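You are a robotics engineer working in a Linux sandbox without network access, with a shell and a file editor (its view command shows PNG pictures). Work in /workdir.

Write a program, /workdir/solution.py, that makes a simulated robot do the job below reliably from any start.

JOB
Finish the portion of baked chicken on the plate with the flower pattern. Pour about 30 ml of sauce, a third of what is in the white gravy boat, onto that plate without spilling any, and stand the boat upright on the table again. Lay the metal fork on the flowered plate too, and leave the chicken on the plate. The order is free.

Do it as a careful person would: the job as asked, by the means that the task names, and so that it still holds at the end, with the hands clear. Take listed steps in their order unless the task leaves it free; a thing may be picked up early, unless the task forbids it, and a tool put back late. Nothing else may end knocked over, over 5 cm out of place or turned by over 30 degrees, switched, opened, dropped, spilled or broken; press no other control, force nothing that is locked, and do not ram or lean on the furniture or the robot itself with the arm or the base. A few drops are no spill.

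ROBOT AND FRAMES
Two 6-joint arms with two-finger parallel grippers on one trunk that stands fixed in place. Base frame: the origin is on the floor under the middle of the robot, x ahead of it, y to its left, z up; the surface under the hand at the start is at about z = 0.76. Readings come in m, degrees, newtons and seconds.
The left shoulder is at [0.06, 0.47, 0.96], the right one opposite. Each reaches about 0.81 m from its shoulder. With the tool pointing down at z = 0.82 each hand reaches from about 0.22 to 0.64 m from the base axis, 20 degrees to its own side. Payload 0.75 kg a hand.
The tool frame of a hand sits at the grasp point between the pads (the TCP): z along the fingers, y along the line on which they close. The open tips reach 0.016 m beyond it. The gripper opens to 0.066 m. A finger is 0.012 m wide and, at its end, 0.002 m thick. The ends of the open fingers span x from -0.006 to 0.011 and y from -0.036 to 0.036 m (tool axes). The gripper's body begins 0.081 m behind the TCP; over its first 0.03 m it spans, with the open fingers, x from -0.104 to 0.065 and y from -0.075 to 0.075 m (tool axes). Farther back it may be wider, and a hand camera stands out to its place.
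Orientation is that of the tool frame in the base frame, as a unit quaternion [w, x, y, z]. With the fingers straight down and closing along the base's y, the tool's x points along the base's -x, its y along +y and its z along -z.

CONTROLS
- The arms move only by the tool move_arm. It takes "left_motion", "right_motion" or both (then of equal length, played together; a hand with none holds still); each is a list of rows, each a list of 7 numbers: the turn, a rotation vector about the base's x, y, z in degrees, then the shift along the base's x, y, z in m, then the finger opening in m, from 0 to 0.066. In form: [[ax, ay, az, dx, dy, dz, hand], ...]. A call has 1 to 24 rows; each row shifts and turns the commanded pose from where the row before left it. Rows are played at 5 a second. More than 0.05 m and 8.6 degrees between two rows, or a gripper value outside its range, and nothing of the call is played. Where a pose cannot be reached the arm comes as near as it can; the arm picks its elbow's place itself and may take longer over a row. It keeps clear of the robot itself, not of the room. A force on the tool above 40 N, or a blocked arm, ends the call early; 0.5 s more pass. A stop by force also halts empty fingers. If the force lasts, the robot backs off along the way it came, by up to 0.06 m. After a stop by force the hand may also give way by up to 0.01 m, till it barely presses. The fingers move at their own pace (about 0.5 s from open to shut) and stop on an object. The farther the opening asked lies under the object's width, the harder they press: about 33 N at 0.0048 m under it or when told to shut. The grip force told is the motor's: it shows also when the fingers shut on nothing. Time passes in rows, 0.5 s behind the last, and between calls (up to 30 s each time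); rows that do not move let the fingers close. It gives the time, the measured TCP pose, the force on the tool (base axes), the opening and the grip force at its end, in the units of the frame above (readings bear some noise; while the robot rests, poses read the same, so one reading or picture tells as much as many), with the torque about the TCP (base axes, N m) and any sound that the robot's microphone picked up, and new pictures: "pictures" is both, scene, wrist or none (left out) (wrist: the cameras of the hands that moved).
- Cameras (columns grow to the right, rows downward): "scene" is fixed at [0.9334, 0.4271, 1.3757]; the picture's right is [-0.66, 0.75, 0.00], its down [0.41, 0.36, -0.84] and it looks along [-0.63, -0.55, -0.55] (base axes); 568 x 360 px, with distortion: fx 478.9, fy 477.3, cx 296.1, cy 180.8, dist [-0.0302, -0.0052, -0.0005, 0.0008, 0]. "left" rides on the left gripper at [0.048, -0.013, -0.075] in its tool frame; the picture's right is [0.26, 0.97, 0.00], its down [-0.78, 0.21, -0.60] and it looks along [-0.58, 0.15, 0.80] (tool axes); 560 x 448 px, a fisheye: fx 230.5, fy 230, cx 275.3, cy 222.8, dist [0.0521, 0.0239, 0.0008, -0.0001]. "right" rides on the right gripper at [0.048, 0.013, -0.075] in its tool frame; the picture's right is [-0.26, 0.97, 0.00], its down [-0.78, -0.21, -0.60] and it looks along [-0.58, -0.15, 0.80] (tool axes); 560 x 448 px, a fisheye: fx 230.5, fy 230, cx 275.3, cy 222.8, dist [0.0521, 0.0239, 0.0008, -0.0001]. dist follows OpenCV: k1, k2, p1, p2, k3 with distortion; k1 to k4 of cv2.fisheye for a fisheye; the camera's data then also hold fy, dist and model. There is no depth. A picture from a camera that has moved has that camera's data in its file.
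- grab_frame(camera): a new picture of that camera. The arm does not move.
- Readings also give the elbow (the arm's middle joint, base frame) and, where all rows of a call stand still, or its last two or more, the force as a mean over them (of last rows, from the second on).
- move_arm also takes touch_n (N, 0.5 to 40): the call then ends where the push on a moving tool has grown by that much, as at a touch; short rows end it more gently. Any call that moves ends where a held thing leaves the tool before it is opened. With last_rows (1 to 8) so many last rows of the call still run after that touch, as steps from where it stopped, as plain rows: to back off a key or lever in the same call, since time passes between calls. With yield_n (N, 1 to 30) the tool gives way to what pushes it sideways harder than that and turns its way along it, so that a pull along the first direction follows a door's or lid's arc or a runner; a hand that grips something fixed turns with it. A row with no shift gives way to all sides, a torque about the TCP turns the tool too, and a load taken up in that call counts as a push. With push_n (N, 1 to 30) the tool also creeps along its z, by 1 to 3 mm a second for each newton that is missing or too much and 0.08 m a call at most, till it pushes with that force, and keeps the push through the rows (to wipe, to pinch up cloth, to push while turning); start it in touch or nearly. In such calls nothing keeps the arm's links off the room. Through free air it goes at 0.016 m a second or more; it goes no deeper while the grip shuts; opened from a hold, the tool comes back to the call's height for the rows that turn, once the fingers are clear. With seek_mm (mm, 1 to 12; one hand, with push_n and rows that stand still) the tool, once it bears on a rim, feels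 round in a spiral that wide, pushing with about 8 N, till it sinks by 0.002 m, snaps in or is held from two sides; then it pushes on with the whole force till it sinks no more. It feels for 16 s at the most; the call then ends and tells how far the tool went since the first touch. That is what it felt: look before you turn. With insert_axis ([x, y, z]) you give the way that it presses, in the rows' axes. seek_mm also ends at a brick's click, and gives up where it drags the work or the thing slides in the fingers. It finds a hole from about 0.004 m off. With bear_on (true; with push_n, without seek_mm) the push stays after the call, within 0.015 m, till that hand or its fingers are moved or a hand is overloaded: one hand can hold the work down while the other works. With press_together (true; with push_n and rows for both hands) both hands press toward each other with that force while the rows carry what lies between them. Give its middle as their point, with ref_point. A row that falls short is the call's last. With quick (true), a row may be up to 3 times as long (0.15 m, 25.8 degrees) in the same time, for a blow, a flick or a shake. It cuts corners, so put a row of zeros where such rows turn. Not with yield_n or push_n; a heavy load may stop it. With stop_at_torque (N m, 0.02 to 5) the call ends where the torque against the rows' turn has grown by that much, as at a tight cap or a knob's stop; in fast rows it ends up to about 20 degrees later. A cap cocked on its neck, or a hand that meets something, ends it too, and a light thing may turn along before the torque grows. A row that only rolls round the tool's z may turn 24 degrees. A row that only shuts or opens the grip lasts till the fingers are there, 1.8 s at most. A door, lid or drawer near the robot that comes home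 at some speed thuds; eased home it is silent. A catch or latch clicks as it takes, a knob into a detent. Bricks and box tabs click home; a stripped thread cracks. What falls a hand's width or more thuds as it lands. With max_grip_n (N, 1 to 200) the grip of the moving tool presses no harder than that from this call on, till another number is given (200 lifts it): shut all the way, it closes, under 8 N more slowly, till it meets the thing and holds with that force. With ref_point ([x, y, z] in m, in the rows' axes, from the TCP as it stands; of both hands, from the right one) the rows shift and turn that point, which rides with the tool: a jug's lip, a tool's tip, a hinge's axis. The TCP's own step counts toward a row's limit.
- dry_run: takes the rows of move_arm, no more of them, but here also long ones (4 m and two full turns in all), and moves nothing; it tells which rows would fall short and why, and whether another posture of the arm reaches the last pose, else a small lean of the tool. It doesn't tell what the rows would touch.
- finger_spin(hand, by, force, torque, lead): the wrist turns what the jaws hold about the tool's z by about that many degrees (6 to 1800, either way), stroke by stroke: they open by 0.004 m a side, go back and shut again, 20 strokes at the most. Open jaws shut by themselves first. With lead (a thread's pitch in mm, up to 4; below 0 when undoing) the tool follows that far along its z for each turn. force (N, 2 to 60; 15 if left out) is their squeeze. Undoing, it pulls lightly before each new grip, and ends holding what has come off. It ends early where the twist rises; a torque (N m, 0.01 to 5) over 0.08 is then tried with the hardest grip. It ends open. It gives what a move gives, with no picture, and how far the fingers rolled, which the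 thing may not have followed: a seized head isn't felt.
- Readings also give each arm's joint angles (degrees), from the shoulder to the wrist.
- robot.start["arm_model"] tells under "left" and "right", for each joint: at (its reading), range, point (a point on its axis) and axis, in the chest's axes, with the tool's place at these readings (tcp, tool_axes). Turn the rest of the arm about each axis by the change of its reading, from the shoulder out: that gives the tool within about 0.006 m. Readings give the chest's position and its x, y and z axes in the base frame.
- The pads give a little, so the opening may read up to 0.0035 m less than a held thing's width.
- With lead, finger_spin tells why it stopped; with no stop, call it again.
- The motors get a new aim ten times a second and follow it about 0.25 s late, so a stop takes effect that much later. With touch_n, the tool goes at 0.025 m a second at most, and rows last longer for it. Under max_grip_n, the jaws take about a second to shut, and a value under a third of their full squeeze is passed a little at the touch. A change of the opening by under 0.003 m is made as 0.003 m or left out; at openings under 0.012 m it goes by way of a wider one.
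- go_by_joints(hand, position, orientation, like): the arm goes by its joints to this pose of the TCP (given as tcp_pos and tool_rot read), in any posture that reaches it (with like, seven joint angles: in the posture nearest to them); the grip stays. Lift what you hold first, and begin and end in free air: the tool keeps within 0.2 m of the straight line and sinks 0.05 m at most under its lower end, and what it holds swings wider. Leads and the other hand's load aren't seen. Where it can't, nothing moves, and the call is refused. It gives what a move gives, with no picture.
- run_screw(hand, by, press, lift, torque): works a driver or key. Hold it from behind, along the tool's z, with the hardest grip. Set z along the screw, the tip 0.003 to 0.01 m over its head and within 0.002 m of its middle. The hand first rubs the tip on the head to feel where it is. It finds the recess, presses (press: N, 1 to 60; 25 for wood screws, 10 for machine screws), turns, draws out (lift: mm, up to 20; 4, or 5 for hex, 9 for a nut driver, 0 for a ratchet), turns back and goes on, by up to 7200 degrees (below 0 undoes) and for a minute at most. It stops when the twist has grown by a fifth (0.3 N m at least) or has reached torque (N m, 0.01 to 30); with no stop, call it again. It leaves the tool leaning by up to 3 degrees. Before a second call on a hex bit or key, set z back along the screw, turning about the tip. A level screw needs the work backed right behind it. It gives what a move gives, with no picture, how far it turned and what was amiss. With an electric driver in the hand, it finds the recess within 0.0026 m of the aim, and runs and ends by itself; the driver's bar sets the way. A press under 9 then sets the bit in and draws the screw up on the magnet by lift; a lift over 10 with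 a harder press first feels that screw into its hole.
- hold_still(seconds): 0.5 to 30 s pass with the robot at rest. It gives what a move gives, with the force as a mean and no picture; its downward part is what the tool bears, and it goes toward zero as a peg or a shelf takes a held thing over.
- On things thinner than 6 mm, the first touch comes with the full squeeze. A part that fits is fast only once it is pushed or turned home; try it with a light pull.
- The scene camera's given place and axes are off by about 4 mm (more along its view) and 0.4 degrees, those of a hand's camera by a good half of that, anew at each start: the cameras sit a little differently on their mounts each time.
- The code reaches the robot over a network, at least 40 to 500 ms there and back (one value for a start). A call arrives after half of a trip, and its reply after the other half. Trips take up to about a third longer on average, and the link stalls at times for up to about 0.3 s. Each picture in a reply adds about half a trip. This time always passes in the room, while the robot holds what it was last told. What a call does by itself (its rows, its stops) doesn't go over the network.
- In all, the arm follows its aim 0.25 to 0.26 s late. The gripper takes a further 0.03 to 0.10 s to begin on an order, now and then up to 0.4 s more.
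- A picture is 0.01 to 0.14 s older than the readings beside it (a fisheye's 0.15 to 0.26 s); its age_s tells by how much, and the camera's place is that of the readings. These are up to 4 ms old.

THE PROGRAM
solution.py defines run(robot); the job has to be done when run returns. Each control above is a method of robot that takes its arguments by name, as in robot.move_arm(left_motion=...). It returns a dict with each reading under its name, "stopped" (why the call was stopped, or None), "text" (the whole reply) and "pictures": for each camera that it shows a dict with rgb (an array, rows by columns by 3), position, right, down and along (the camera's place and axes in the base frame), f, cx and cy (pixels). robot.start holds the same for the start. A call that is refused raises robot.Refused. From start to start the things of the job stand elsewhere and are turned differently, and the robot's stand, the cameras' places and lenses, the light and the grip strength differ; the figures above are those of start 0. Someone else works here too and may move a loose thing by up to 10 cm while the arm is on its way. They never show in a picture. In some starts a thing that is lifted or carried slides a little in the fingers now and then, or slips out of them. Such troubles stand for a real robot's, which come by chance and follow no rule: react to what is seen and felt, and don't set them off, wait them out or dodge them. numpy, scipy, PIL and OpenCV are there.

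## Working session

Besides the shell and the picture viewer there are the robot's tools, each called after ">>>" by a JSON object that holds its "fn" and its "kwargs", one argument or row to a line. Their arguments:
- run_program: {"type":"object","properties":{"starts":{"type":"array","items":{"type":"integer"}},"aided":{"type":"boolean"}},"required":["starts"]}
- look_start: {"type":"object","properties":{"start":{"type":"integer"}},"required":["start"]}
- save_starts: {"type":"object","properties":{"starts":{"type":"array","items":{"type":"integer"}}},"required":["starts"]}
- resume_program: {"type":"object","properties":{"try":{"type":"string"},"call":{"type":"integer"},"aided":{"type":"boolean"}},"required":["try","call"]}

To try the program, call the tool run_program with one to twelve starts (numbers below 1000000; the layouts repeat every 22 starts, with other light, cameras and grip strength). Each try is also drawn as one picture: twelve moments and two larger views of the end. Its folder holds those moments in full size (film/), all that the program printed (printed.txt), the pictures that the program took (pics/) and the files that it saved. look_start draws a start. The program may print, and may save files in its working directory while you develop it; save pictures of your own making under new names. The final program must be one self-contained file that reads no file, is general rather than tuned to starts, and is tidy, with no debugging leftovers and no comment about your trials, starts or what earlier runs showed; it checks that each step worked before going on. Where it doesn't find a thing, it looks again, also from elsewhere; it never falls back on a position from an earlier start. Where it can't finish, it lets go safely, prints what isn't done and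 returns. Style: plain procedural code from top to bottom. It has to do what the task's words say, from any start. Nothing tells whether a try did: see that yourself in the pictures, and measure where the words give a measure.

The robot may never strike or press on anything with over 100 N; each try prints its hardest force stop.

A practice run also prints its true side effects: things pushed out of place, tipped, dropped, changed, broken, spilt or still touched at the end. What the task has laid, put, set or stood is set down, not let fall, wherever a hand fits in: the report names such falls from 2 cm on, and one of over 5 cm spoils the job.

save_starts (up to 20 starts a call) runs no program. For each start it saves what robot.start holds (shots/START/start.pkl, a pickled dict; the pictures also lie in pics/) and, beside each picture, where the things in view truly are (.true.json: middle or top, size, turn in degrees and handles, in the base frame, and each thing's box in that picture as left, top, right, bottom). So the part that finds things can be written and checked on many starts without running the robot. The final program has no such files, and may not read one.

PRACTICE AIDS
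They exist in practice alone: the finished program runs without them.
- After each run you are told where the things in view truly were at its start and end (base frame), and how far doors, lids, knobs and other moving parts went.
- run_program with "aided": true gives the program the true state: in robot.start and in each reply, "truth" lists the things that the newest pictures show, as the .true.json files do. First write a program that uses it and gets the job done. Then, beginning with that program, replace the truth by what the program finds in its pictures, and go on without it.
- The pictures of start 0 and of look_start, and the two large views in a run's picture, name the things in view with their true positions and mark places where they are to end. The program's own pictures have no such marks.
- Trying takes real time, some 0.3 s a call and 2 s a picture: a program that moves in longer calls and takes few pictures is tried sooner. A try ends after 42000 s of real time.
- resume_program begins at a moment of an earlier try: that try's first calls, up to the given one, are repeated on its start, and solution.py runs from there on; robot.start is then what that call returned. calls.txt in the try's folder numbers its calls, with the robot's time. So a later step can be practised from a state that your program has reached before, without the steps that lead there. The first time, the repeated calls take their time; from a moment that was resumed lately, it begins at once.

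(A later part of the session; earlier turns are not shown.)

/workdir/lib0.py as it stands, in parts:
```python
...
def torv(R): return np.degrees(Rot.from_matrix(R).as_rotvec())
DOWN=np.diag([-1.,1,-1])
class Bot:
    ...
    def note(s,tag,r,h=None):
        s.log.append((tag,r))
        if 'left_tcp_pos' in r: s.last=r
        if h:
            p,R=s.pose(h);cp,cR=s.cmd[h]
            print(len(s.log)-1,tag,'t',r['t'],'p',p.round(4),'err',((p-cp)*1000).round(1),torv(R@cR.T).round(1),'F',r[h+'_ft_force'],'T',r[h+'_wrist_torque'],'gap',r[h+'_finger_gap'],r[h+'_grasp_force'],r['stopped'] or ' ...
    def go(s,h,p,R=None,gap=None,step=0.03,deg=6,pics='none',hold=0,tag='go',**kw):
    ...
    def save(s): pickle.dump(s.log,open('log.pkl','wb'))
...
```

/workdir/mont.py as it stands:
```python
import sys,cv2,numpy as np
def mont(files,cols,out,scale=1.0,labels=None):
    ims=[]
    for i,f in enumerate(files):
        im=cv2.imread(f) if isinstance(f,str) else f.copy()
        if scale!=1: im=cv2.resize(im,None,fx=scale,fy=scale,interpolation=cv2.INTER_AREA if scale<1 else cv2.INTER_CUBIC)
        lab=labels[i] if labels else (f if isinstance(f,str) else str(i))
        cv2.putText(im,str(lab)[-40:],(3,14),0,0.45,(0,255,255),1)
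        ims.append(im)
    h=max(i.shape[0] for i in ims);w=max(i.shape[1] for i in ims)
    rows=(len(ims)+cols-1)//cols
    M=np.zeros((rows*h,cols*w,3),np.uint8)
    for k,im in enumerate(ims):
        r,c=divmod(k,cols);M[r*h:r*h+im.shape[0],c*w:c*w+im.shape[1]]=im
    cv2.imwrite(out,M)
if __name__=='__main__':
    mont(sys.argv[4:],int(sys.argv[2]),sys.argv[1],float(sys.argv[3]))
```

>>> {"fn": "run_program", "kwargs": {
  "starts": [0],
  "aided": true
}}

```text
start 0: the program ran to its end; ended at 71 s after 34 calls; force stops 0; side effects: gravy boat is still touched; picture: runs/004_start0/film.png
truly, at the start (base frame, m): gravy boat middle [0.34, 0.115, 0.797], turned 90.0 degrees; flowered plate middle [0.54, 0.0, 0.771], turned 90.0 degrees; table top [0.58, 0.15, 0.76], turned 90.0 degrees; dinner fork middle [0.328, -0.112, 0.768], turned -123.0 degrees; pepper mill middle [0.41, -0.245, 0.85], turned 90.0 degrees; salt shaker middle [0.32, -0.25, 0.804], turned 90.0 degrees; tumbler middle [0.54, -0.27, 0.806], turned 90.0 degrees; lump of baked cheese with spinach middle [0.431, 0.276, 0.769]; baked cheese curd middle [0.46, 0.292, 0.768]; spinach clump middle [0.438, 0.327, 0.768]; baked chicken thigh middle [0.589, -0.027, 0.789]; dinner plate middle [0.43, -0.45, 0.779], turned 90.0 degrees; dinner plate middle [0.43, -0.45, 0.772], turned 90.0 degrees; tumbler middle [0.655, -0.26, 0.806], turned 90.0 degrees; baked cheese curd middle [0.508, 0.298, 0.767]; spinach clump middle [0.526, 0.334, 0.769]
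truly, at the end (base frame, m): gravy boat middle [0.441, 0.14, 0.846], turned 126.0 degrees; flowered plate middle [0.541, -0.002, 0.771], turned 90.0 degrees; table top [0.58, 0.15, 0.76], turned 90.0 degrees; dinner fork middle [0.328, -0.112, 0.768], turned -123.0 degrees; lump of baked cheese with spinach middle [0.431, 0.276, 0.769]; baked cheese curd middle [0.46, 0.292, 0.768]; spinach clump middle [0.438, 0.327, 0.768]; baked cheese curd middle [0.508, 0.298, 0.767]; spinach clump middle [0.526, 0.334, 0.769]; baked chicken thigh middle [0.582, 0.271, 0.776]; pepper mill middle [0.41, -0.245, 0.85], turned 90.0 degrees; lump of baked cheese with spinach middle [0.442, 0.397, 0.767]; baked chicken thigh middle [0.5, 0.395, 0.776]; foil-lined baking pan middle [0.598, 0.301, 0.788], turned -10.0 degrees; spinach clump middle [0.556, 0.359, 0.772]; baked chicken thigh middle [0.591, -0.029, 0.789]
, 'handles': [[0.409, 0.18, 0.963]]}
17 a46 t 41.5 p [0.4199 0.1593 0.9543] err [-3.   2.1 -5. ] [ 1.9  0.7 -0.1] F [-17.0, 16.8, -8.6] T [-0.22, -0.23, -0.03] gap 0.0082 33.4 
   boat {'centre': [0.436, 0.138, 0.888], 'yaw': 122.0, 'tilt': 58, 'foot_top_z': [0.783, 0.993], 'handles': [[0.415, 0.173, 0.975]]}
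19 a50 t 44.9 p [0.4248 0.1518 0.9646] err [-2.7  1.1 -4.4] [1.8 0.5 0. ] F [-21.1, 20.2, -9.9] T [-0.27, -0.23, -0.01] gap 0.0082 32.5 
   boat {'centre': [0.439, 0.134, 0.896], 'yaw': 122.0, 'tilt': 61, 'foot_top_z': [0.79, 1.003], 'handles': [[0.421, 0.165, 0.986]]}
21 a54 t 48.1 p [0.4315 0.144  0.9729] err [-1.   0.4 -5.2] [ 2.2  0.8 -0. ] F [-23.2, 22.3, -11.5] T [-0.26, -0.24, 0.01] gap 0.0082 33.3 
   boat {'centre': [0.443, 0.131, 0.903], 'yaw': 121.0, 'tilt': 66, 'foot_top_z': [0.796, 1.01], 'handles': [[0.429, 0.156, 0.995]]}
23 a58 t 50.0 p [0.4343 0.14   0.9737] err [ -3.5   4.  -12.9] [-0.9 -1.8 -0.4] F [-24.9, 25.6, -17.0] T [-1.81, -1.91, -0.25] gap 0.0082 33.4 
   boat {'centre': [0.446, 0.128, 0.904], 'yaw': 121.0, 'tilt': 66, 'foot_top_z': [0.797, 1.011], 'handles': [[0.432, 0.152, 0.996]]}
25 a62 t 51.9 p [0.4351 0.139  0.9723] err [ -8.3  11.  -22.2] [-4.3 -4.1 -0.5] F [-4.9, 3.7, -4.4] T [0.04, -0.15, 0.02] gap 0.0082 32.9 
   boat {'centre': [0.446, 0.127, 0.902], 'yaw': 120.0, 'tilt': 66, 'foot_top_z': [0.795, 1.009], 'handles': [[0.432, 0.152, 0.994]]}
27 a62 t 55.0 p [0.4356 0.1394 0.9723] err [ -7.8  11.4 -22.2] [-4.2 -4.3 -0.5] F [-8.1, 8.9, -5.7] T [-0.19, -0.2, -0.02] gap 0.0082 33.0 
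   boat {'centre': [0.447, 0.127, 0.902], 'yaw': 121.0, 'tilt': 66, 'foot_top_z': [0.795, 1.009], 'handles': [[0.432, 0.152, 0.994]]}
29 a40 t 60.0 p [0.4052 0.1791 0.9118] err [-11.6  13.2 -31.9] [-2.5 -2.7 -0.2] F [15.0, -14.6, -4.6] T [0.49, 0.38, 0.02] gap 0.0082 33.3 
   boat {'centre': [0.43, 0.147, 0.852], 'yaw': 124.0, 'tilt': 46, 'foot_top_z': [0.754, 0.95], 'handles': [[0.398, 0.195, 0.929]]}
31 a20 t 65.1 p [0.3898 0.1995 0.881 ] err [-14.   14.9 -29.5] [-3.  -2.6  0.4] F [12.4, -10.2, -8.9] T [0.41, 0.27, -0.07] gap 0.008 32.9 
   boat {'centre': [0.427, 0.154, 0.837], 'yaw': 125.0, 'tilt': 28, 'foot_top_z': [0.757, 0.917], 'handles': [[0.381, 0.219, 0.892]]}
33 a0 t 69.9 p [0.3919 0.1975 0.8595] err [-11.   11.7 -13.5] [-4.6 -4.3  0.8] F [0.0, -1.0, 2.1] T [0.06, 0.29, -0.27] gap 0.008 32.7 
   boat {'centre': [0.441, 0.139, 0.846], 'yaw': 126.0, 'tilt': 4, 'foot_top_z': [0.801, 0.892], 'handles': [[0.385, 0.215, 0.865]]}
taken
```

```bash
cd /workdir; head -24 runs/004_start0/printed.txt | cut -c1-190; P=runs/004_start0/pics; ls $P | grep png | tr '\n' ' '; python3 mont.py v/a.png 3 1 $P/004_left.png $P/007_left.png $P/007_scene.png $P/013_left.png $P/014_right.png $P/013_scene.png $P/017_left.png $P/018_right.png $P/017_scene.png $P/027_left.png $P/028_right.png $P/033_scene.png
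```

```text
1 go t 1.6 p [ 0.4615 -0.1017  0.9992] err [ 1.5 -1.7 -0.8] [-0.1  0.1  0.2] F [-20.9, -20.2, -10.0] T [0.15, -0.18, 0.04] gap 0.066 0.0 
2 go t 6.2 p [0.3379 0.2302 0.8777] err [-2.1 -0.7  7.2] [ 1.1 -0.8  0.3] F [3.2, -1.9, 6.9] T [-0.01, 0.34, -0.29] gap 0.066 0.0 
3 go t 8.9 p [0.3359 0.1891 0.8087] err [-4.1  4.1  3.7] [ 1.3 -0.   0.4] F [-9.3, 6.9, 6.2] T [-0.11, 0.22, -0.21] gap 0.066 0.0 
4 go t 11.2 p [0.3363 0.1888 0.8074] err [-3.7  3.8  2.4] [ 1.3 -0.1  0.1] F [-4.8, 4.5, 4.6] T [-0.07, 0.12, -0.29] gap 0.0082 33.2 
   boat {'centre': [0.341, 0.113, 0.798], 'yaw': 90.0, 'tilt': 1, 'foot_top_z': [0.759, 0.837], 'handles': [[0.341, 0.209, 0.811]]}
5 go t 13.3 p [0.3329 0.1917 0.8147] err [ -7.1   6.7 -10.3] [2.4 1.3 0.7] F [0.0, -2.3, -12.3] T [0.22, -0.38, 0.31] gap 0.0084 33.3 
   boat {'centre': [0.338, 0.117, 0.801], 'yaw': 91.0, 'tilt': 4, 'foot_top_z': [0.756, 0.846], 'handles': [[0.337, 0.212, 0.82]]}
6 go t 15.6 p [0.3308 0.1922 0.8393] err [ -9.2   7.2 -15.7] [2.9 1.7 0.4] F [-0.9, 0.4, -16.5] T [0.5, -0.39, 0.3] gap 0.0082 33.2 
   boat {'centre': [0.335, 0.122, 0.818], 'yaw': 91.0, 'tilt': 10, 'foot_top_z': [0.763, 0.874], 'handles': [[0.335, 0.214, 0.847]]}
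7 go t 18.5 p [0.3319 0.1913 0.8881] err [ -8.1   6.3 -16.9] [3.  1.8 0.4] F [-0.4, -0.3, -16.2] T [0.36, -0.4, 0.28] gap 0.0082 32.7 
   boat {'centre': [0.335, 0.121, 0.867], 'yaw': 90.0, 'tilt': 10, 'foot_top_z': [0.811, 0.922], 'handles': [[0.335, 0.213, 0.895]]}
8 go t 22.4 p [0.3935 0.1917 0.8677] err [-9.4  5.9 -5.3] [2.2 1.8 0.3] F [-10.3, 8.9, -1.0] T [0.36, 0.64, -0.12] gap 0.0082 33.1 
   boat {'centre': [0.437, 0.138, 0.841], 'yaw': 126.0, 'tilt': 12, 'foot_top_z': [0.784, 0.898], 'handles': [[0.384, 0.212, 0.873]]}
9 a15 t 26.6 p [0.3964 0.192  0.8972] err [-6.   5.4 -4. ] [2.5 1.2 0.7] F [-11.6, 10.5, -5.9] T [0.03, -0.09, 0.0] gap 0.0082 33.2 
   boat {'centre': [0.433, 0.147, 0.853], 'yaw': 126.0, 'tilt': 27, 'foot_top_z': [0.773, 0.933], 'handles': [[0.387, 0.212, 0.907]]}
11 a30 t 31.0 p [0.4037 0.1818 0.9236] err [-5.1  4.5 -4.5] [2.5 1.  0.1] F [-13.1, 10.7, -7.5] T [-0.09, -0.12, 0.01] gap 0.0082 33.4 
   boat {'centre': [0.431, 0.147, 0.866], 'yaw': 124.0, 'tilt': 42, 'foot_top_z': [0.771, 0.962], 'handles': [[0.395, 0.199, 0.94]]}
13 a36 t 34.6 p [0.4089 0.175  0.9337] err [-4.4  4.  -4.1] [2.  0.8 0.2] F [-13.5, 13.1, -7.6] T [-0.12, -0.19, -0.04] gap 0.0082 33.0 
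   boat {'centre': [0.432, 0.145, 0.872], 'yaw': 124.0, 'tilt': 48, 'foot_top_z': [0.773, 0.972], 'handles': [[0.402, 0.191, 0.951]]}
15 a42 t 38.2 p [0.4154 0.1656 0.9439] err [-3.4  2.4 -5.1] [ 2.3  0.7 -0. ] F [-15.7, 15.2, -7.3] T [-0.2, -0.22, -0.02] gap 0.0082 32.8 
   boat {'centre': [0.435, 0.141, 0.879], 'yaw': 123.0, 'tilt': 54, 'foot_top_z': [0.776, 0.982], 'handles': [[0.409, 0.18, 0.963]]}
17 a46 t 41.5 p [0.4199 0.1593 0.9543] err [-3.   2.1 -5. ] [ 1.9  0.7 -0.1] F [-17.0, 16.8, -8.6] T [-0.22, -0.23, -0.03] gap 0.0082 33.4 
   boat {'centre': [0.436, 0.138, 0.888], 'yaw': 122.0, 'tilt': 58, 'foot_top_z': [0.783, 0.993], 'handles': [[0.415, 0.173, 0.975]]}
19 a50 t 44.9 p [0.4248 0.1518 0.9646] err [-2.7  1.1 -4.4] [1.8 0.5 0. ] F [-21.1, 20.2, -9.9] T [-0.27, -0.23, -0.01] gap 0.0082 32.5 
000_left.png 000_right.png 000_scene.png 002_left.png 002_scene.png 003_left.png 003_scene.png 004_left.png 004_scene.png 005_left.png 005_scene.png 006_left.png 006_scene.png 007_left.png 007_scene.png 008_left.png 008_scene.png 009_left.png 009_scene.png 010_right.png 011_left.png 011_scene.png 012_right.png 013_left.png 013_scene.png 014_right.png 015_left.png 015_scene.png 016_right.png 017_left.png 017_scene.png 018_right.png 019_left.png 019_scene.png 020_right.png 021_left.png 021_scene.png 022_right.png 023_left.png 023_scene.png 024_right.png 025_left.png 025_scene.png 026_right.png 027_left.png 027_scene.png 028_right.png 029_left.png 029_scene.png 030_right.png 031_left.png 031_scene.png 032_right.png 033_left.png 033_scene.png 034_right.png 
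```

View /workdir/v/a.png

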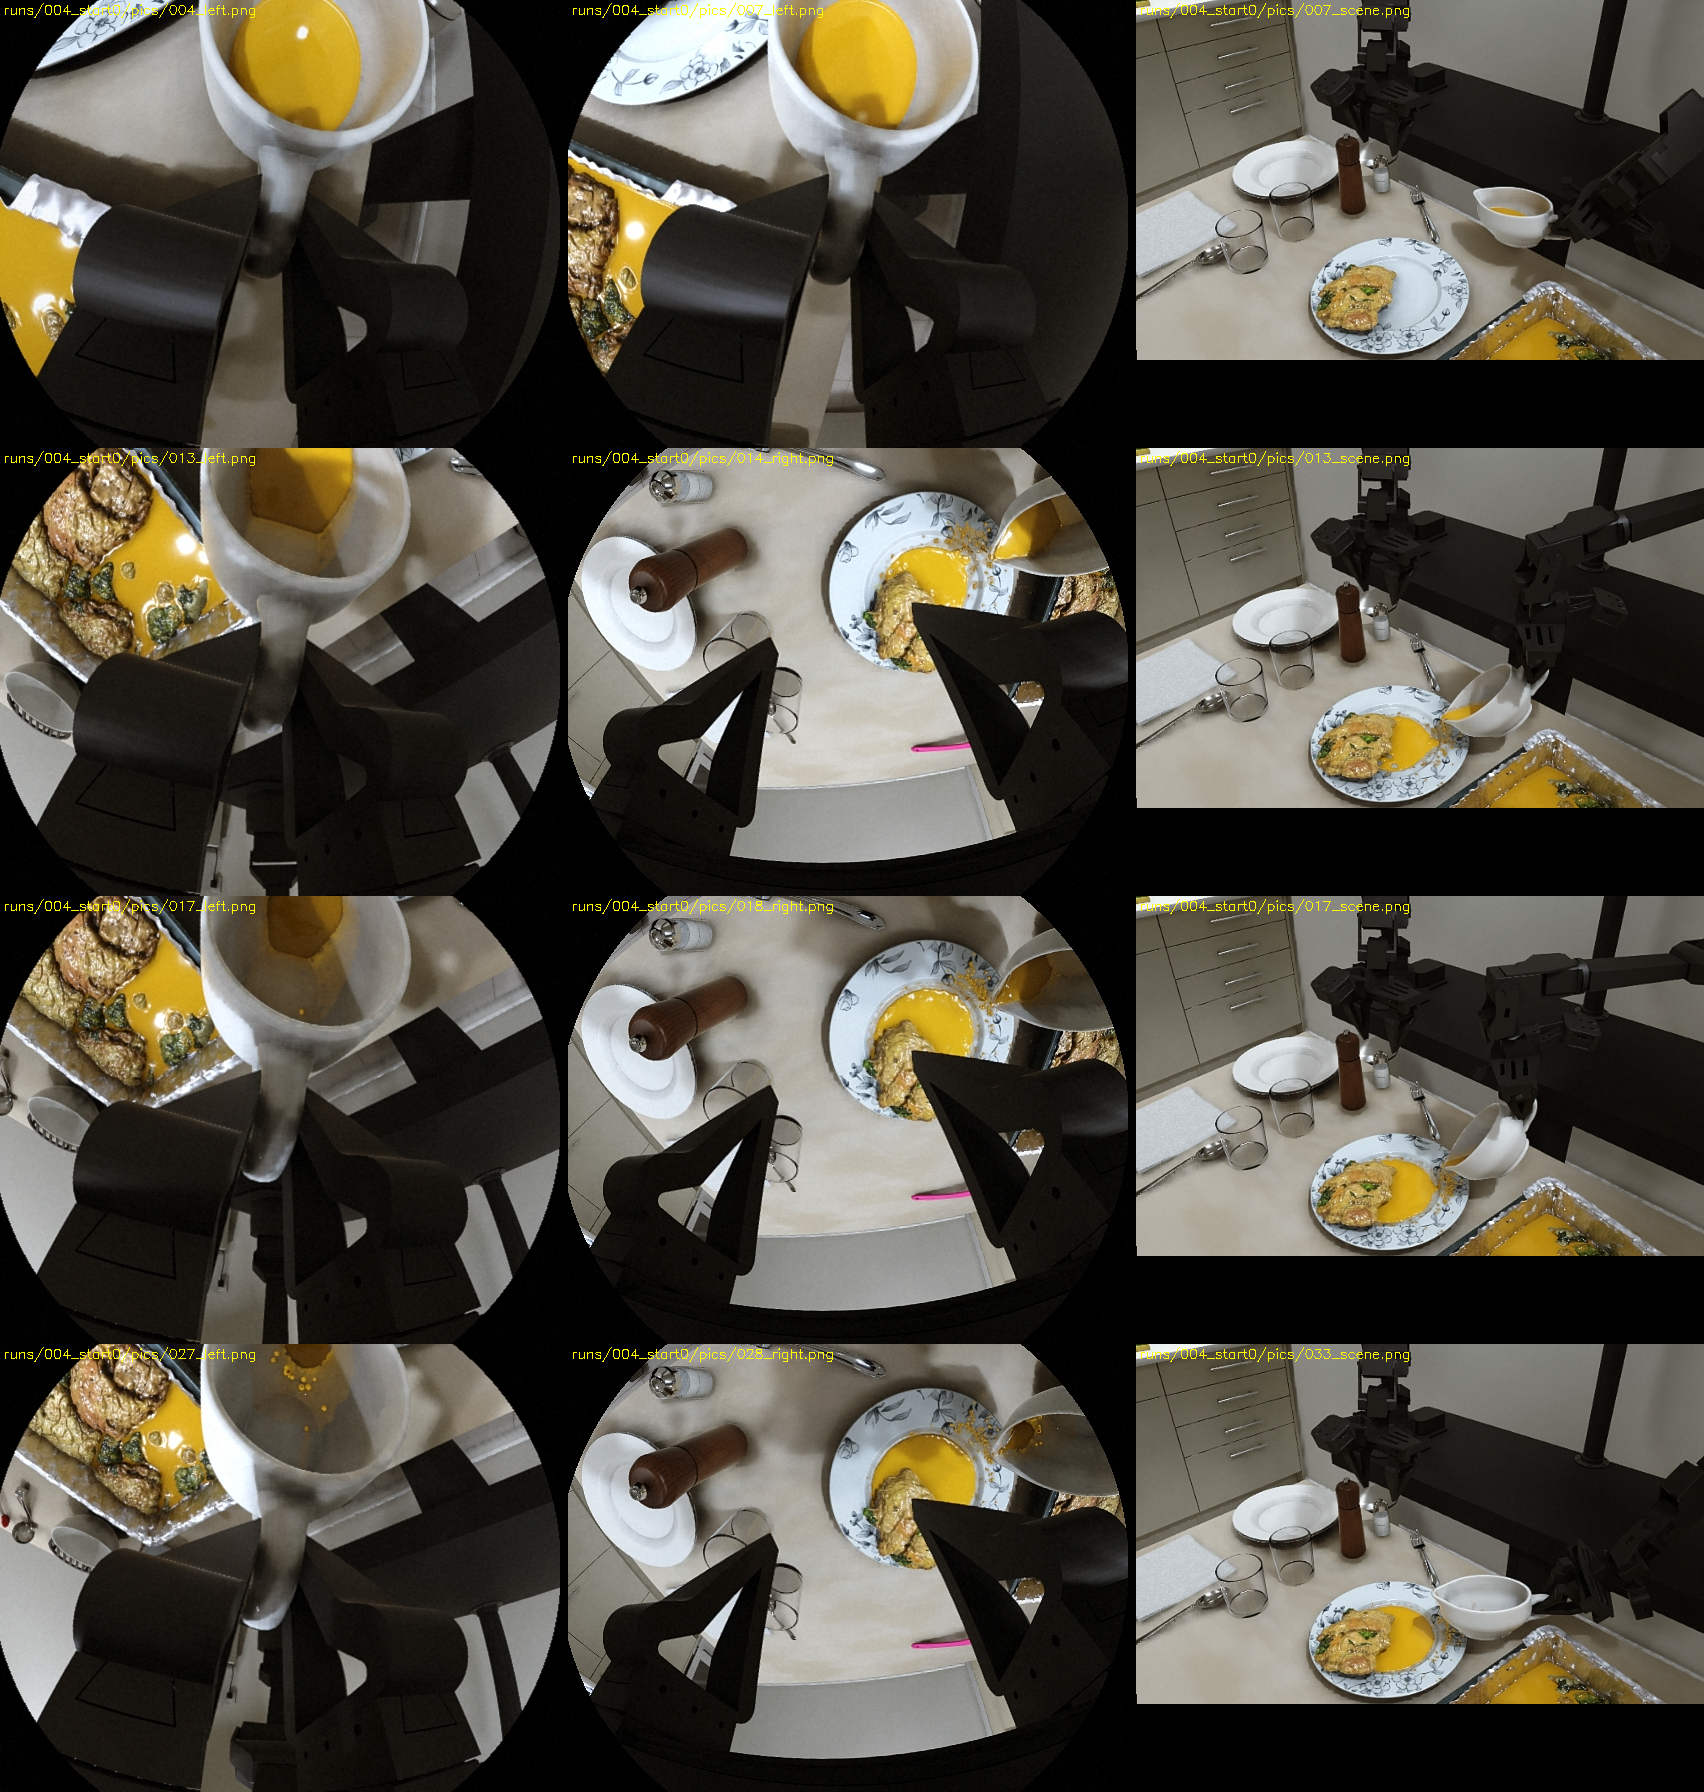

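```bash
cd /workdir
python3 - <<'E'
import cv2
from mont import mont
P='runs/004_start0/pics/'
ims=[];lab=[]
for i in [10,12,14,16,20,34]:
    im=cv2.imread(P+'%03d_right.png'%i)[20:220,280:540];ims.append(cv2.resize(im,None,fx=2,fy=2,interpolation=cv2.INTER_CUBIC));lab.append(i)
for i in [8,9,11,13,15,33]:
    im=cv2.imread(P+'%03d_left.png'%i)[0:160,180:440];ims.append(cv2.resize(im,None,fx=2,fy=2,interpolation=cv2.INTER_CUBIC));lab.append(i)
mont(ims,3,'v/a.png',labels=lab)
E
```

```text
(no output)
```

View /workdir/v/a.png

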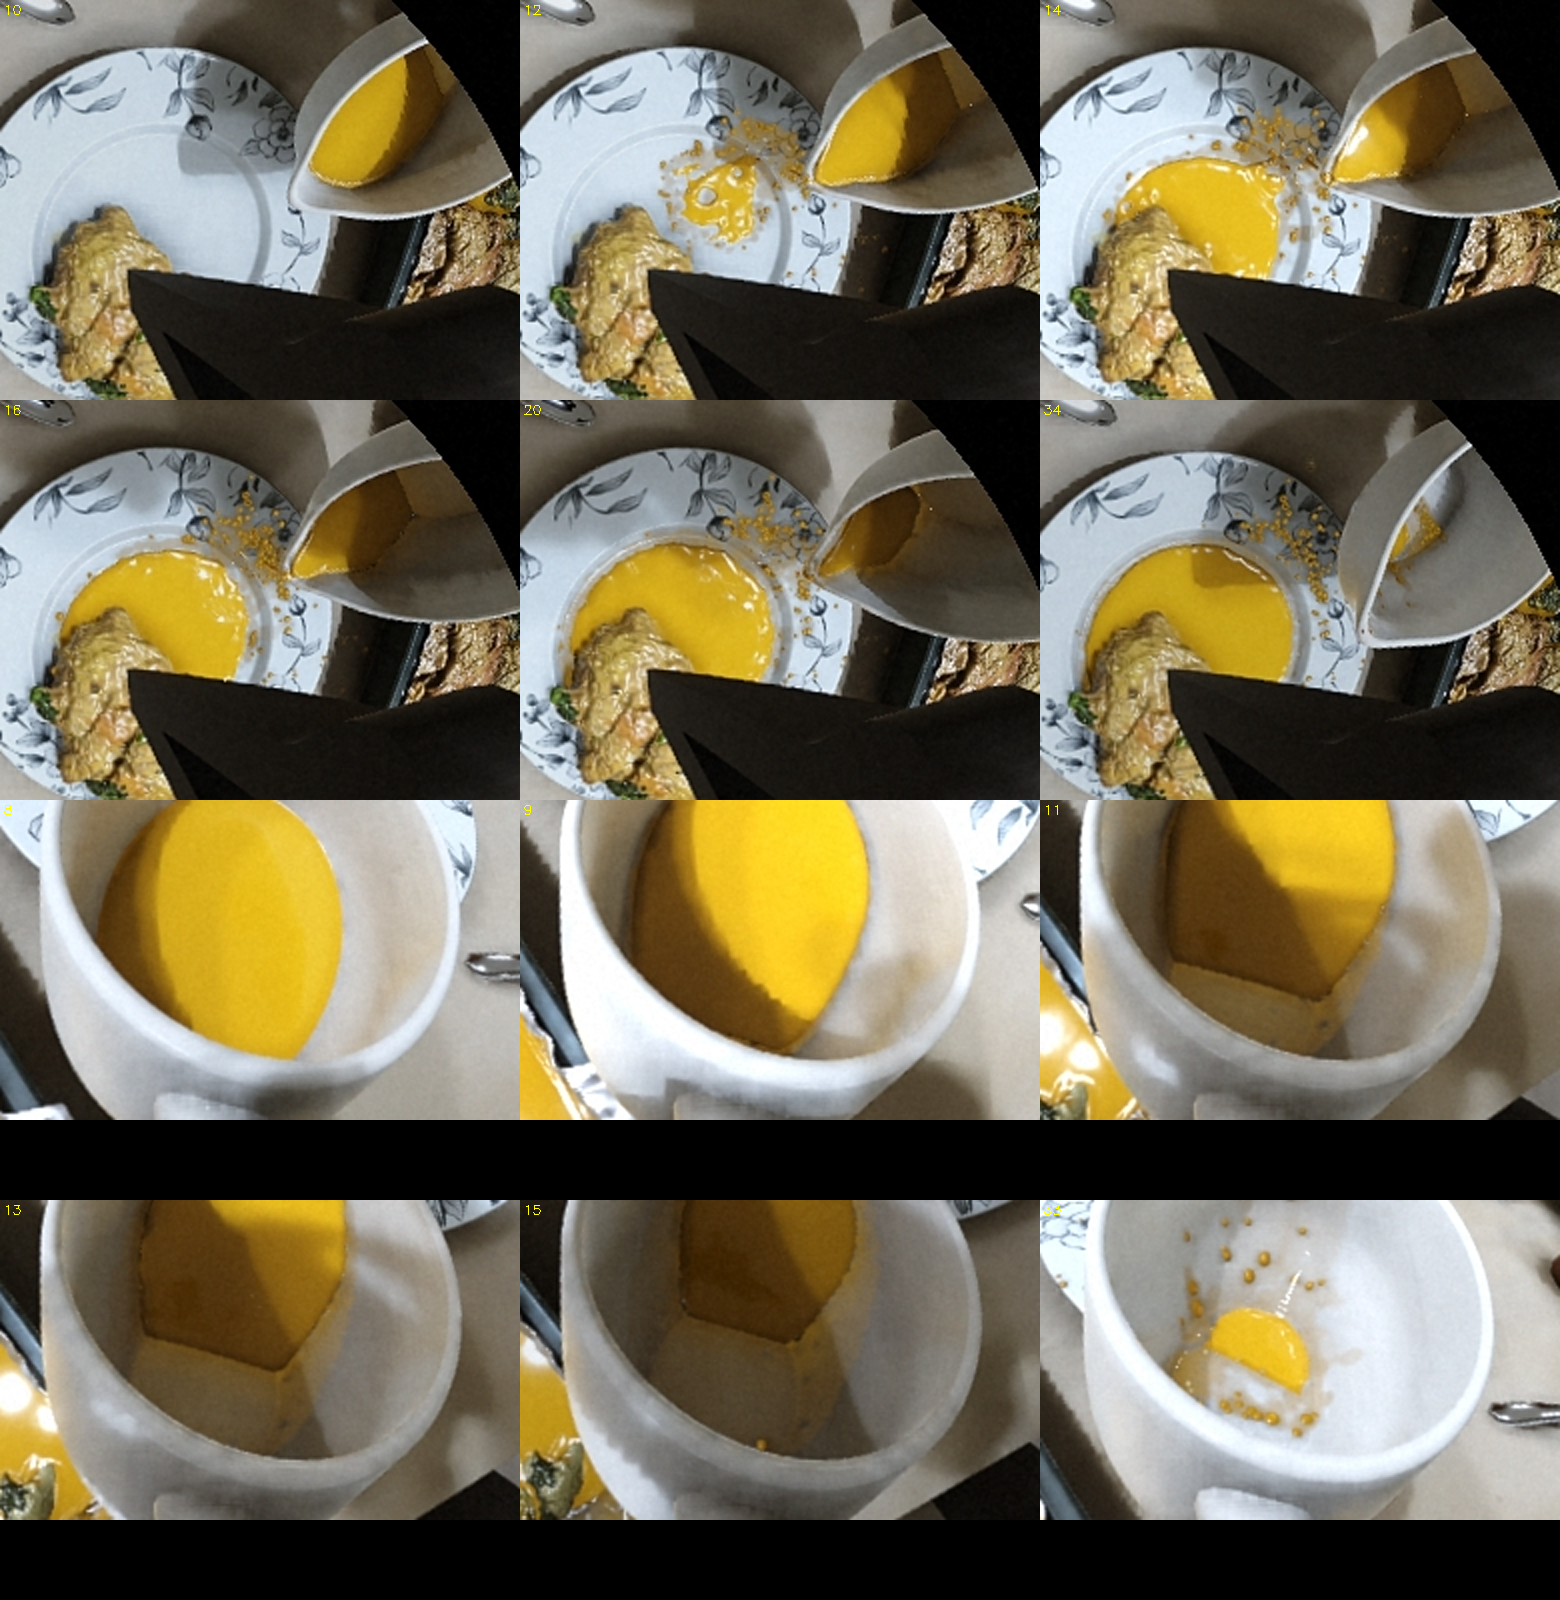

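```bash
cd /workdir; cat > exp3.py <<'E'
def aim(az,el,flip=False):
    a,e=np.radians([az,el])
    z=-np.array([np.cos(a)*np.cos(e),np.sin(a)*np.cos(e),np.sin(e)])
    y=np.array([-np.sin(a),np.cos(a),0.])*(1 if flip else -1)
    return np.column_stack([np.cross(y,z),y,z])
def run(robot):
    b=Bot(robot)
    try:
        c=np.array([0.34,0.115,0.80])
        b.go('right',[0.36,-0.33,1.10],DOWN)
        for az,el,fl,D in [(180,89,1,0.11),(180,65,1,0.11),(170,45,1,0.10),(150,35,1,0.12),(120,35,1,0.14),(120,60,1,0.12),(150,80,1,0.15),(0,75,0,0.11),(10,58,0,0.12),(45,55,0,0.13),(90,65,0,0.13),(90,45,0,0.15),(115,30,0,0.15),(140,25,0,0.13),(155,15,0,0.11),(150,50,0,0.12),(90,85,0,0.13)]:
            R=aim(az,el,not fl)
            R=aim(az,el,fl)
            if (az,el)==(0,75): pass
            print(az,el,R[:,0].round(2))
            p=c-R[:,2]*D
            p0,R0=b.cmd['left']
            if np.linalg.norm(torv(R@R0.T))>50: b.go('left',[0.34,0.17,1.0],R0)
            r=b.go('left',p,R,pics='wrist',hold=2)
        b.go('left',[0.34,0.3,1.05],R)
        for az,el,fl,D in [(-90,80,0,0.13),(-90,55,0,0.15),(-110,35,0,0.16),(-130,30,0,0.14),(-140,50,0,0.13),(-60,60,0,0.14)]:
            R=aim(az,el,fl)
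            p=c-R[:,2]*D
            p0,R0=b.cmd['right']
            if np.linalg.norm(torv(R@R0.T))>50: b.go('right',[0.34,-0.05,1.05],R)
            r=b.go('right',p,R,pics='wrist',hold=2)
    finally: b.save()
E
python3 - <<'E'
exec(open('lib0.py').read());exec(open('exp3.py').read())
for a in [(180,89,1),(180,45,1),(0,75,0),(90,45,0),(-90,55,0)]:
    print(a,aim(*a).T.round(2).tolist())
E
```

```text
(180, 89, 1) [[1.0, -0.0, 0.02], [-0.0, -1.0, 0.0], [0.02, -0.0, -1.0]]
(180, 45, 1) [[0.71, -0.0, 0.71], [-0.0, -1.0, 0.0], [0.71, -0.0, -0.71]]
(0, 75, 0) [[0.97, 0.0, -0.26], [0.0, -1.0, -0.0], [-0.26, -0.0, -0.97]]
(90, 45, 0) [[0.0, 0.71, -0.71], [1.0, -0.0, -0.0], [-0.0, -0.71, -0.71]]
(-90, 55, 0) [[0.0, -0.82, -0.57], [-1.0, -0.0, -0.0], [-0.0, 0.57, -0.82]]
```

```bash
cd /workdir; cat > exp3.py <<'E'
def aim(az,el,flip=False):
    a,e=np.radians([az,el])
    z=-np.array([np.cos(a)*np.cos(e),np.sin(a)*np.cos(e),np.sin(e)])
    y=np.array([-np.sin(a),np.cos(a),0.])*(1 if flip else -1)
    return np.column_stack([np.cross(y,z),y,z])
def run(robot):
    b=Bot(robot)
    def view(h,az,el,fl,D):
        R=aim(az,el,fl);p=c-R[:,2]*D
        p0,R0=b.cmd[h]
        if np.linalg.norm(torv(R@R0.T))>50:
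            b.go(h,p0+[0,0,0.08],R0)
            q=Rot.from_matrix(R).as_quat()
            try:
                r=robot.go_by_joints(hand=h,position=[float(x) for x in p+[0,0,0.08]],orientation=[float(x) for x in q[[3,0,1,2]]])
            except robot.Refused as e:
                print('refused',az,el,e);return
            b.cmd[h]=(p+[0,0,0.08],R);b.note('j',r,h)
        b.go(h,p,R,pics='wrist',hold=2,tag='v%d_%d'%(az,el))
    try:
        c=np.array([0.34,0.115,0.80])
        b.go('right',[0.36,-0.33,1.10],DOWN)
        for v in [(180,89,0,0.11),(180,65,0,0.11),(170,48,0,0.10),(150,35,0,0.12),(140,22,0,0.14),(115,30,0,0.16),(120,50,0,0.13),(90,50,0,0.15),(90,70,0,0.13),(90,89,0,0.13),
                  (0,75,1,0.11),(10,60,1,0.12),(45,60,1,0.13),(90,75,1,0.12),(90,45,1,0.14),(100,20,1,0.15),(125,12,1,0.13)]:
            view('left',*v)
        b.go('left',[0.34,0.35,1.05])
        for v in [(-90,80,1,0.13),(-90,55,1,0.15),(-115,38,1,0.15),(-140,50,0,0.13),(-100,60,0,0.14)]:
            view('right',*v)
    finally: b.save()
E
cat lib0.py exp3.py > solution.py
```

```text
(no output)
```

>>> {"fn": "run_program", "kwargs": {
  "starts": [0],
  "aided": true
}}

```text
start 0: the program ran to its end; ended at 58 s after 31 calls; force stops 0; side effects: none; picture: runs/005_start0/film.png
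truly, at the start (base frame, m): gravy boat middle [0.34, 0.115, 0.797], turned 90.0 degrees; flowered plate middle [0.54, 0.0, 0.771], turned 90.0 degrees; table top [0.58, 0.15, 0.76], turned 90.0 degrees; dinner fork middle [0.328, -0.112, 0.768], turned -123.0 degrees; pepper mill middle [0.41, -0.245, 0.85], turned 90.0 degrees; salt shaker middle [0.32, -0.25, 0.804], turned 90.0 degrees; tumbler middle [0.54, -0.27, 0.806], turned 90.0 degrees; lump of baked cheese with spinach middle [0.431, 0.276, 0.769]; baked cheese curd middle [0.46, 0.292, 0.768]; spinach clump middle [0.438, 0.327, 0.768]; baked chicken thigh middle [0.589, -0.027, 0.789]; dinner plate middle [0.43, -0.45, 0.779], turned 90.0 degrees; dinner plate middle [0.43, -0.45, 0.772], turned 90.0 degrees; tumbler middle [0.655, -0.26, 0.806], turned 90.0 degrees; baked cheese curd middle [0.508, 0.298, 0.767]; spinach clump middle [0.526, 0.334, 0.769]
truly, at the end (base frame, m): gravy boat middle [0.34, 0.115, 0.797], turned 90.0 degrees; flowered plate middle [0.54, 0.0, 0.771], turned 90.0 degrees; table top [0.58, 0.15, 0.76], turned 90.0 degrees; dinner fork middle [0.328, -0.112, 0.768], turned -123.0 degrees; lump of baked cheese with spinach middle [0.431, 0.276, 0.769]; spinach clump middle [0.438, 0.327, 0.768]; baked chicken thigh middle [0.589, -0.027, 0.789]; baked chicken thigh middle [0.5, 0.395, 0.776]; baked cheese curd middle [0.46, 0.292, 0.768]; pepper mill middle [0.41, -0.245, 0.85], turned 90.0 degrees; salt shaker middle [0.32, -0.25, 0.804], turned 90.0 degrees; spinach clump middle [0.526, 0.334, 0.769]; lid middle [0.36, 0.61, 0.821], turned 94.0 degrees; spinach clump middle [0.556, 0.359, 0.772]; foil-lined baking pan middle [0.598, 0.301, 0.788], turned -10.0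 degrees; baked chicken thigh middle [0.582, 0.271, 0.776]
157 0.9797] err [-2.4  0.7 -6.6] [0.6 0.7 0.2] F [-17.6, 16.5, -6.9] T [-0.39, -0.28, 0.12] gap 0.066 0.1 
14 v0_75 t 25.3 p [0.368  0.1151 0.9036] err [-0.5  0.1 -2.7] [ 0.2  0.5 -0. ] F [2.8, -2.9, 5.9] T [0.24, 0.37, -0.04] gap 0.066 0.0 
15 v10_60 t 27.3 p [0.3966 0.1268 0.8972] err [-2.5  1.4 -6.7] [ 1.   0.4 -0.4] F [-21.2, 15.3, -1.6] T [-0.17, -0.4, 0.11] gap 0.066 0.0 
16 v45_60 t 29.7 p [0.384  0.1627 0.8936] err [ -2.    1.7 -19. ] [ 1.5  2.1 -0.3] F [16.7, -10.3, -2.5] T [0.18, 0.3, -0.27] gap 0.066 0.1 
17 v90_75 t 32.5 p [0.3402 0.1471 0.9004] err [  0.2   1.  -15.5] [ 1.4  1.5 -0.2] F [13.7, -11.0, -0.8] T [0.22, 0.39, -0.08] gap 0.066 0.2 
18 v90_45 t 34.9 p [0.3395 0.213  0.8899] err [-0.5 -1.  -9.1] [0.8 1.2 0. ] F [12.3, -5.9, -5.0] T [0.25, -0.24, 0.13] gap 0.066 0.0 
19 v100_20 t 37.1 p [0.3169 0.2518 0.8489] err [ 1.4 -2.  -2.4] [ 0.2 -0.1 -0.2] F [5.8, -1.9, 6.3] T [0.47, 0.07, 0.01] gap 0.066 0.1 
20 v125_12 t 38.4 p [0.3087 0.2471 0.8461] err [41.6 27.9 19.1] [  6.5   2.8 -20. ] F [6.8, 0.7, 5.6] T [0.42, 0.16, -0.01] gap 0.066 0.1 
21 go t 41.0 p [0.3797 0.3753 1.0579] err [39.7 25.3  7.9] [  5.4   4.7 -20.1] F [-0.5, -3.3, -9.3] T [0.18, -0.11, 0.4] gap 0.066 0.0 
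22 go t 42.3 p [ 0.3601 -0.3305  1.1827] err [ 0.1 -0.5  2.7] [ 0.5 -0.2 -0.1] F [-13.2, -5.2, -13.8] T [0.09, -0.2, -0.03] gap 0.066 0.0 
refused -90 80 it found no way there; nothing moved
23 go t 43.6 p [ 0.3605 -0.3303  1.2301] err [  0.5  -0.3 -29.9] [ 0.5 -0.2  0. ] F [-14.2, -8.3, -18.2] T [0.09, -0.26, 0.01] gap 0.066 0.1 
24 j t 45.9 p [0.3419 0.0267 0.9997] err [ 1.9 -2.3 -3.2] [-0.7  0.1  0.5] F [3.7, 2.3, 6.1] T [-0.32, 0.07, 0.15] gap 0.066 0.1 
25 v-90_55 t 47.6 p [0.3416 0.0277 0.9201] err [ 1.6 -1.3 -2.8] [-0.5  0.3 -0. ] F [3.0, 3.0, 5.5] T [-0.27, 0.1, 0.15] gap 0.066 0.1 
26 v-115_38 t 50.1 p [0.2975 0.0086 0.8748] err [  7.5   0.7 -17.5] [-4.4  1.8  3.5] F [7.8, 12.5, -7.5] T [0.08, 0.11, 0.29] gap 0.066 0.1 
27 go t 51.7 p [0.2965 0.0069 0.949 ] err [  6.5  -1.  -23.3] [-4.6  2.2  3.1] F [-0.5, -1.8, -9.5] T [0.22, -0.1, -0.11] gap 0.066 0.0 
28 j t 54.0 p [0.2756 0.0574 0.9705] err [-0.4 -3.9 -9.1] [-0.8  0.8 -0.5] F [-3.9, -18.1, -2.9] T [0.27, 0.12, 0.07] gap 0.066 0.0 
29 v-140_50 t 55.7 p [0.2772 0.0598 0.8962] err [ 1.2 -1.5 -3.4] [-0.4  0.3 -0.4] F [1.6, 3.1, 5.4] T [-0.12, 0.12, -0.19] gap 0.066 0.0 
30 v-100_60 t 58.3 p [0.3243 0.0443 0.9127] err [-3.5 -1.8 -8.5] [-0.8  0.8 -0.1] F [-10.6, -16.6, -0.5] T [0.18, -0.28, -0.06] gap 0.066 0.1
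```

```bash
cd /workdir; python3 mont.py v/a.png 5 0.65 $(ls runs/005_start0/pics/*.png | grep -v 000_)
```

```text
(no output)
```

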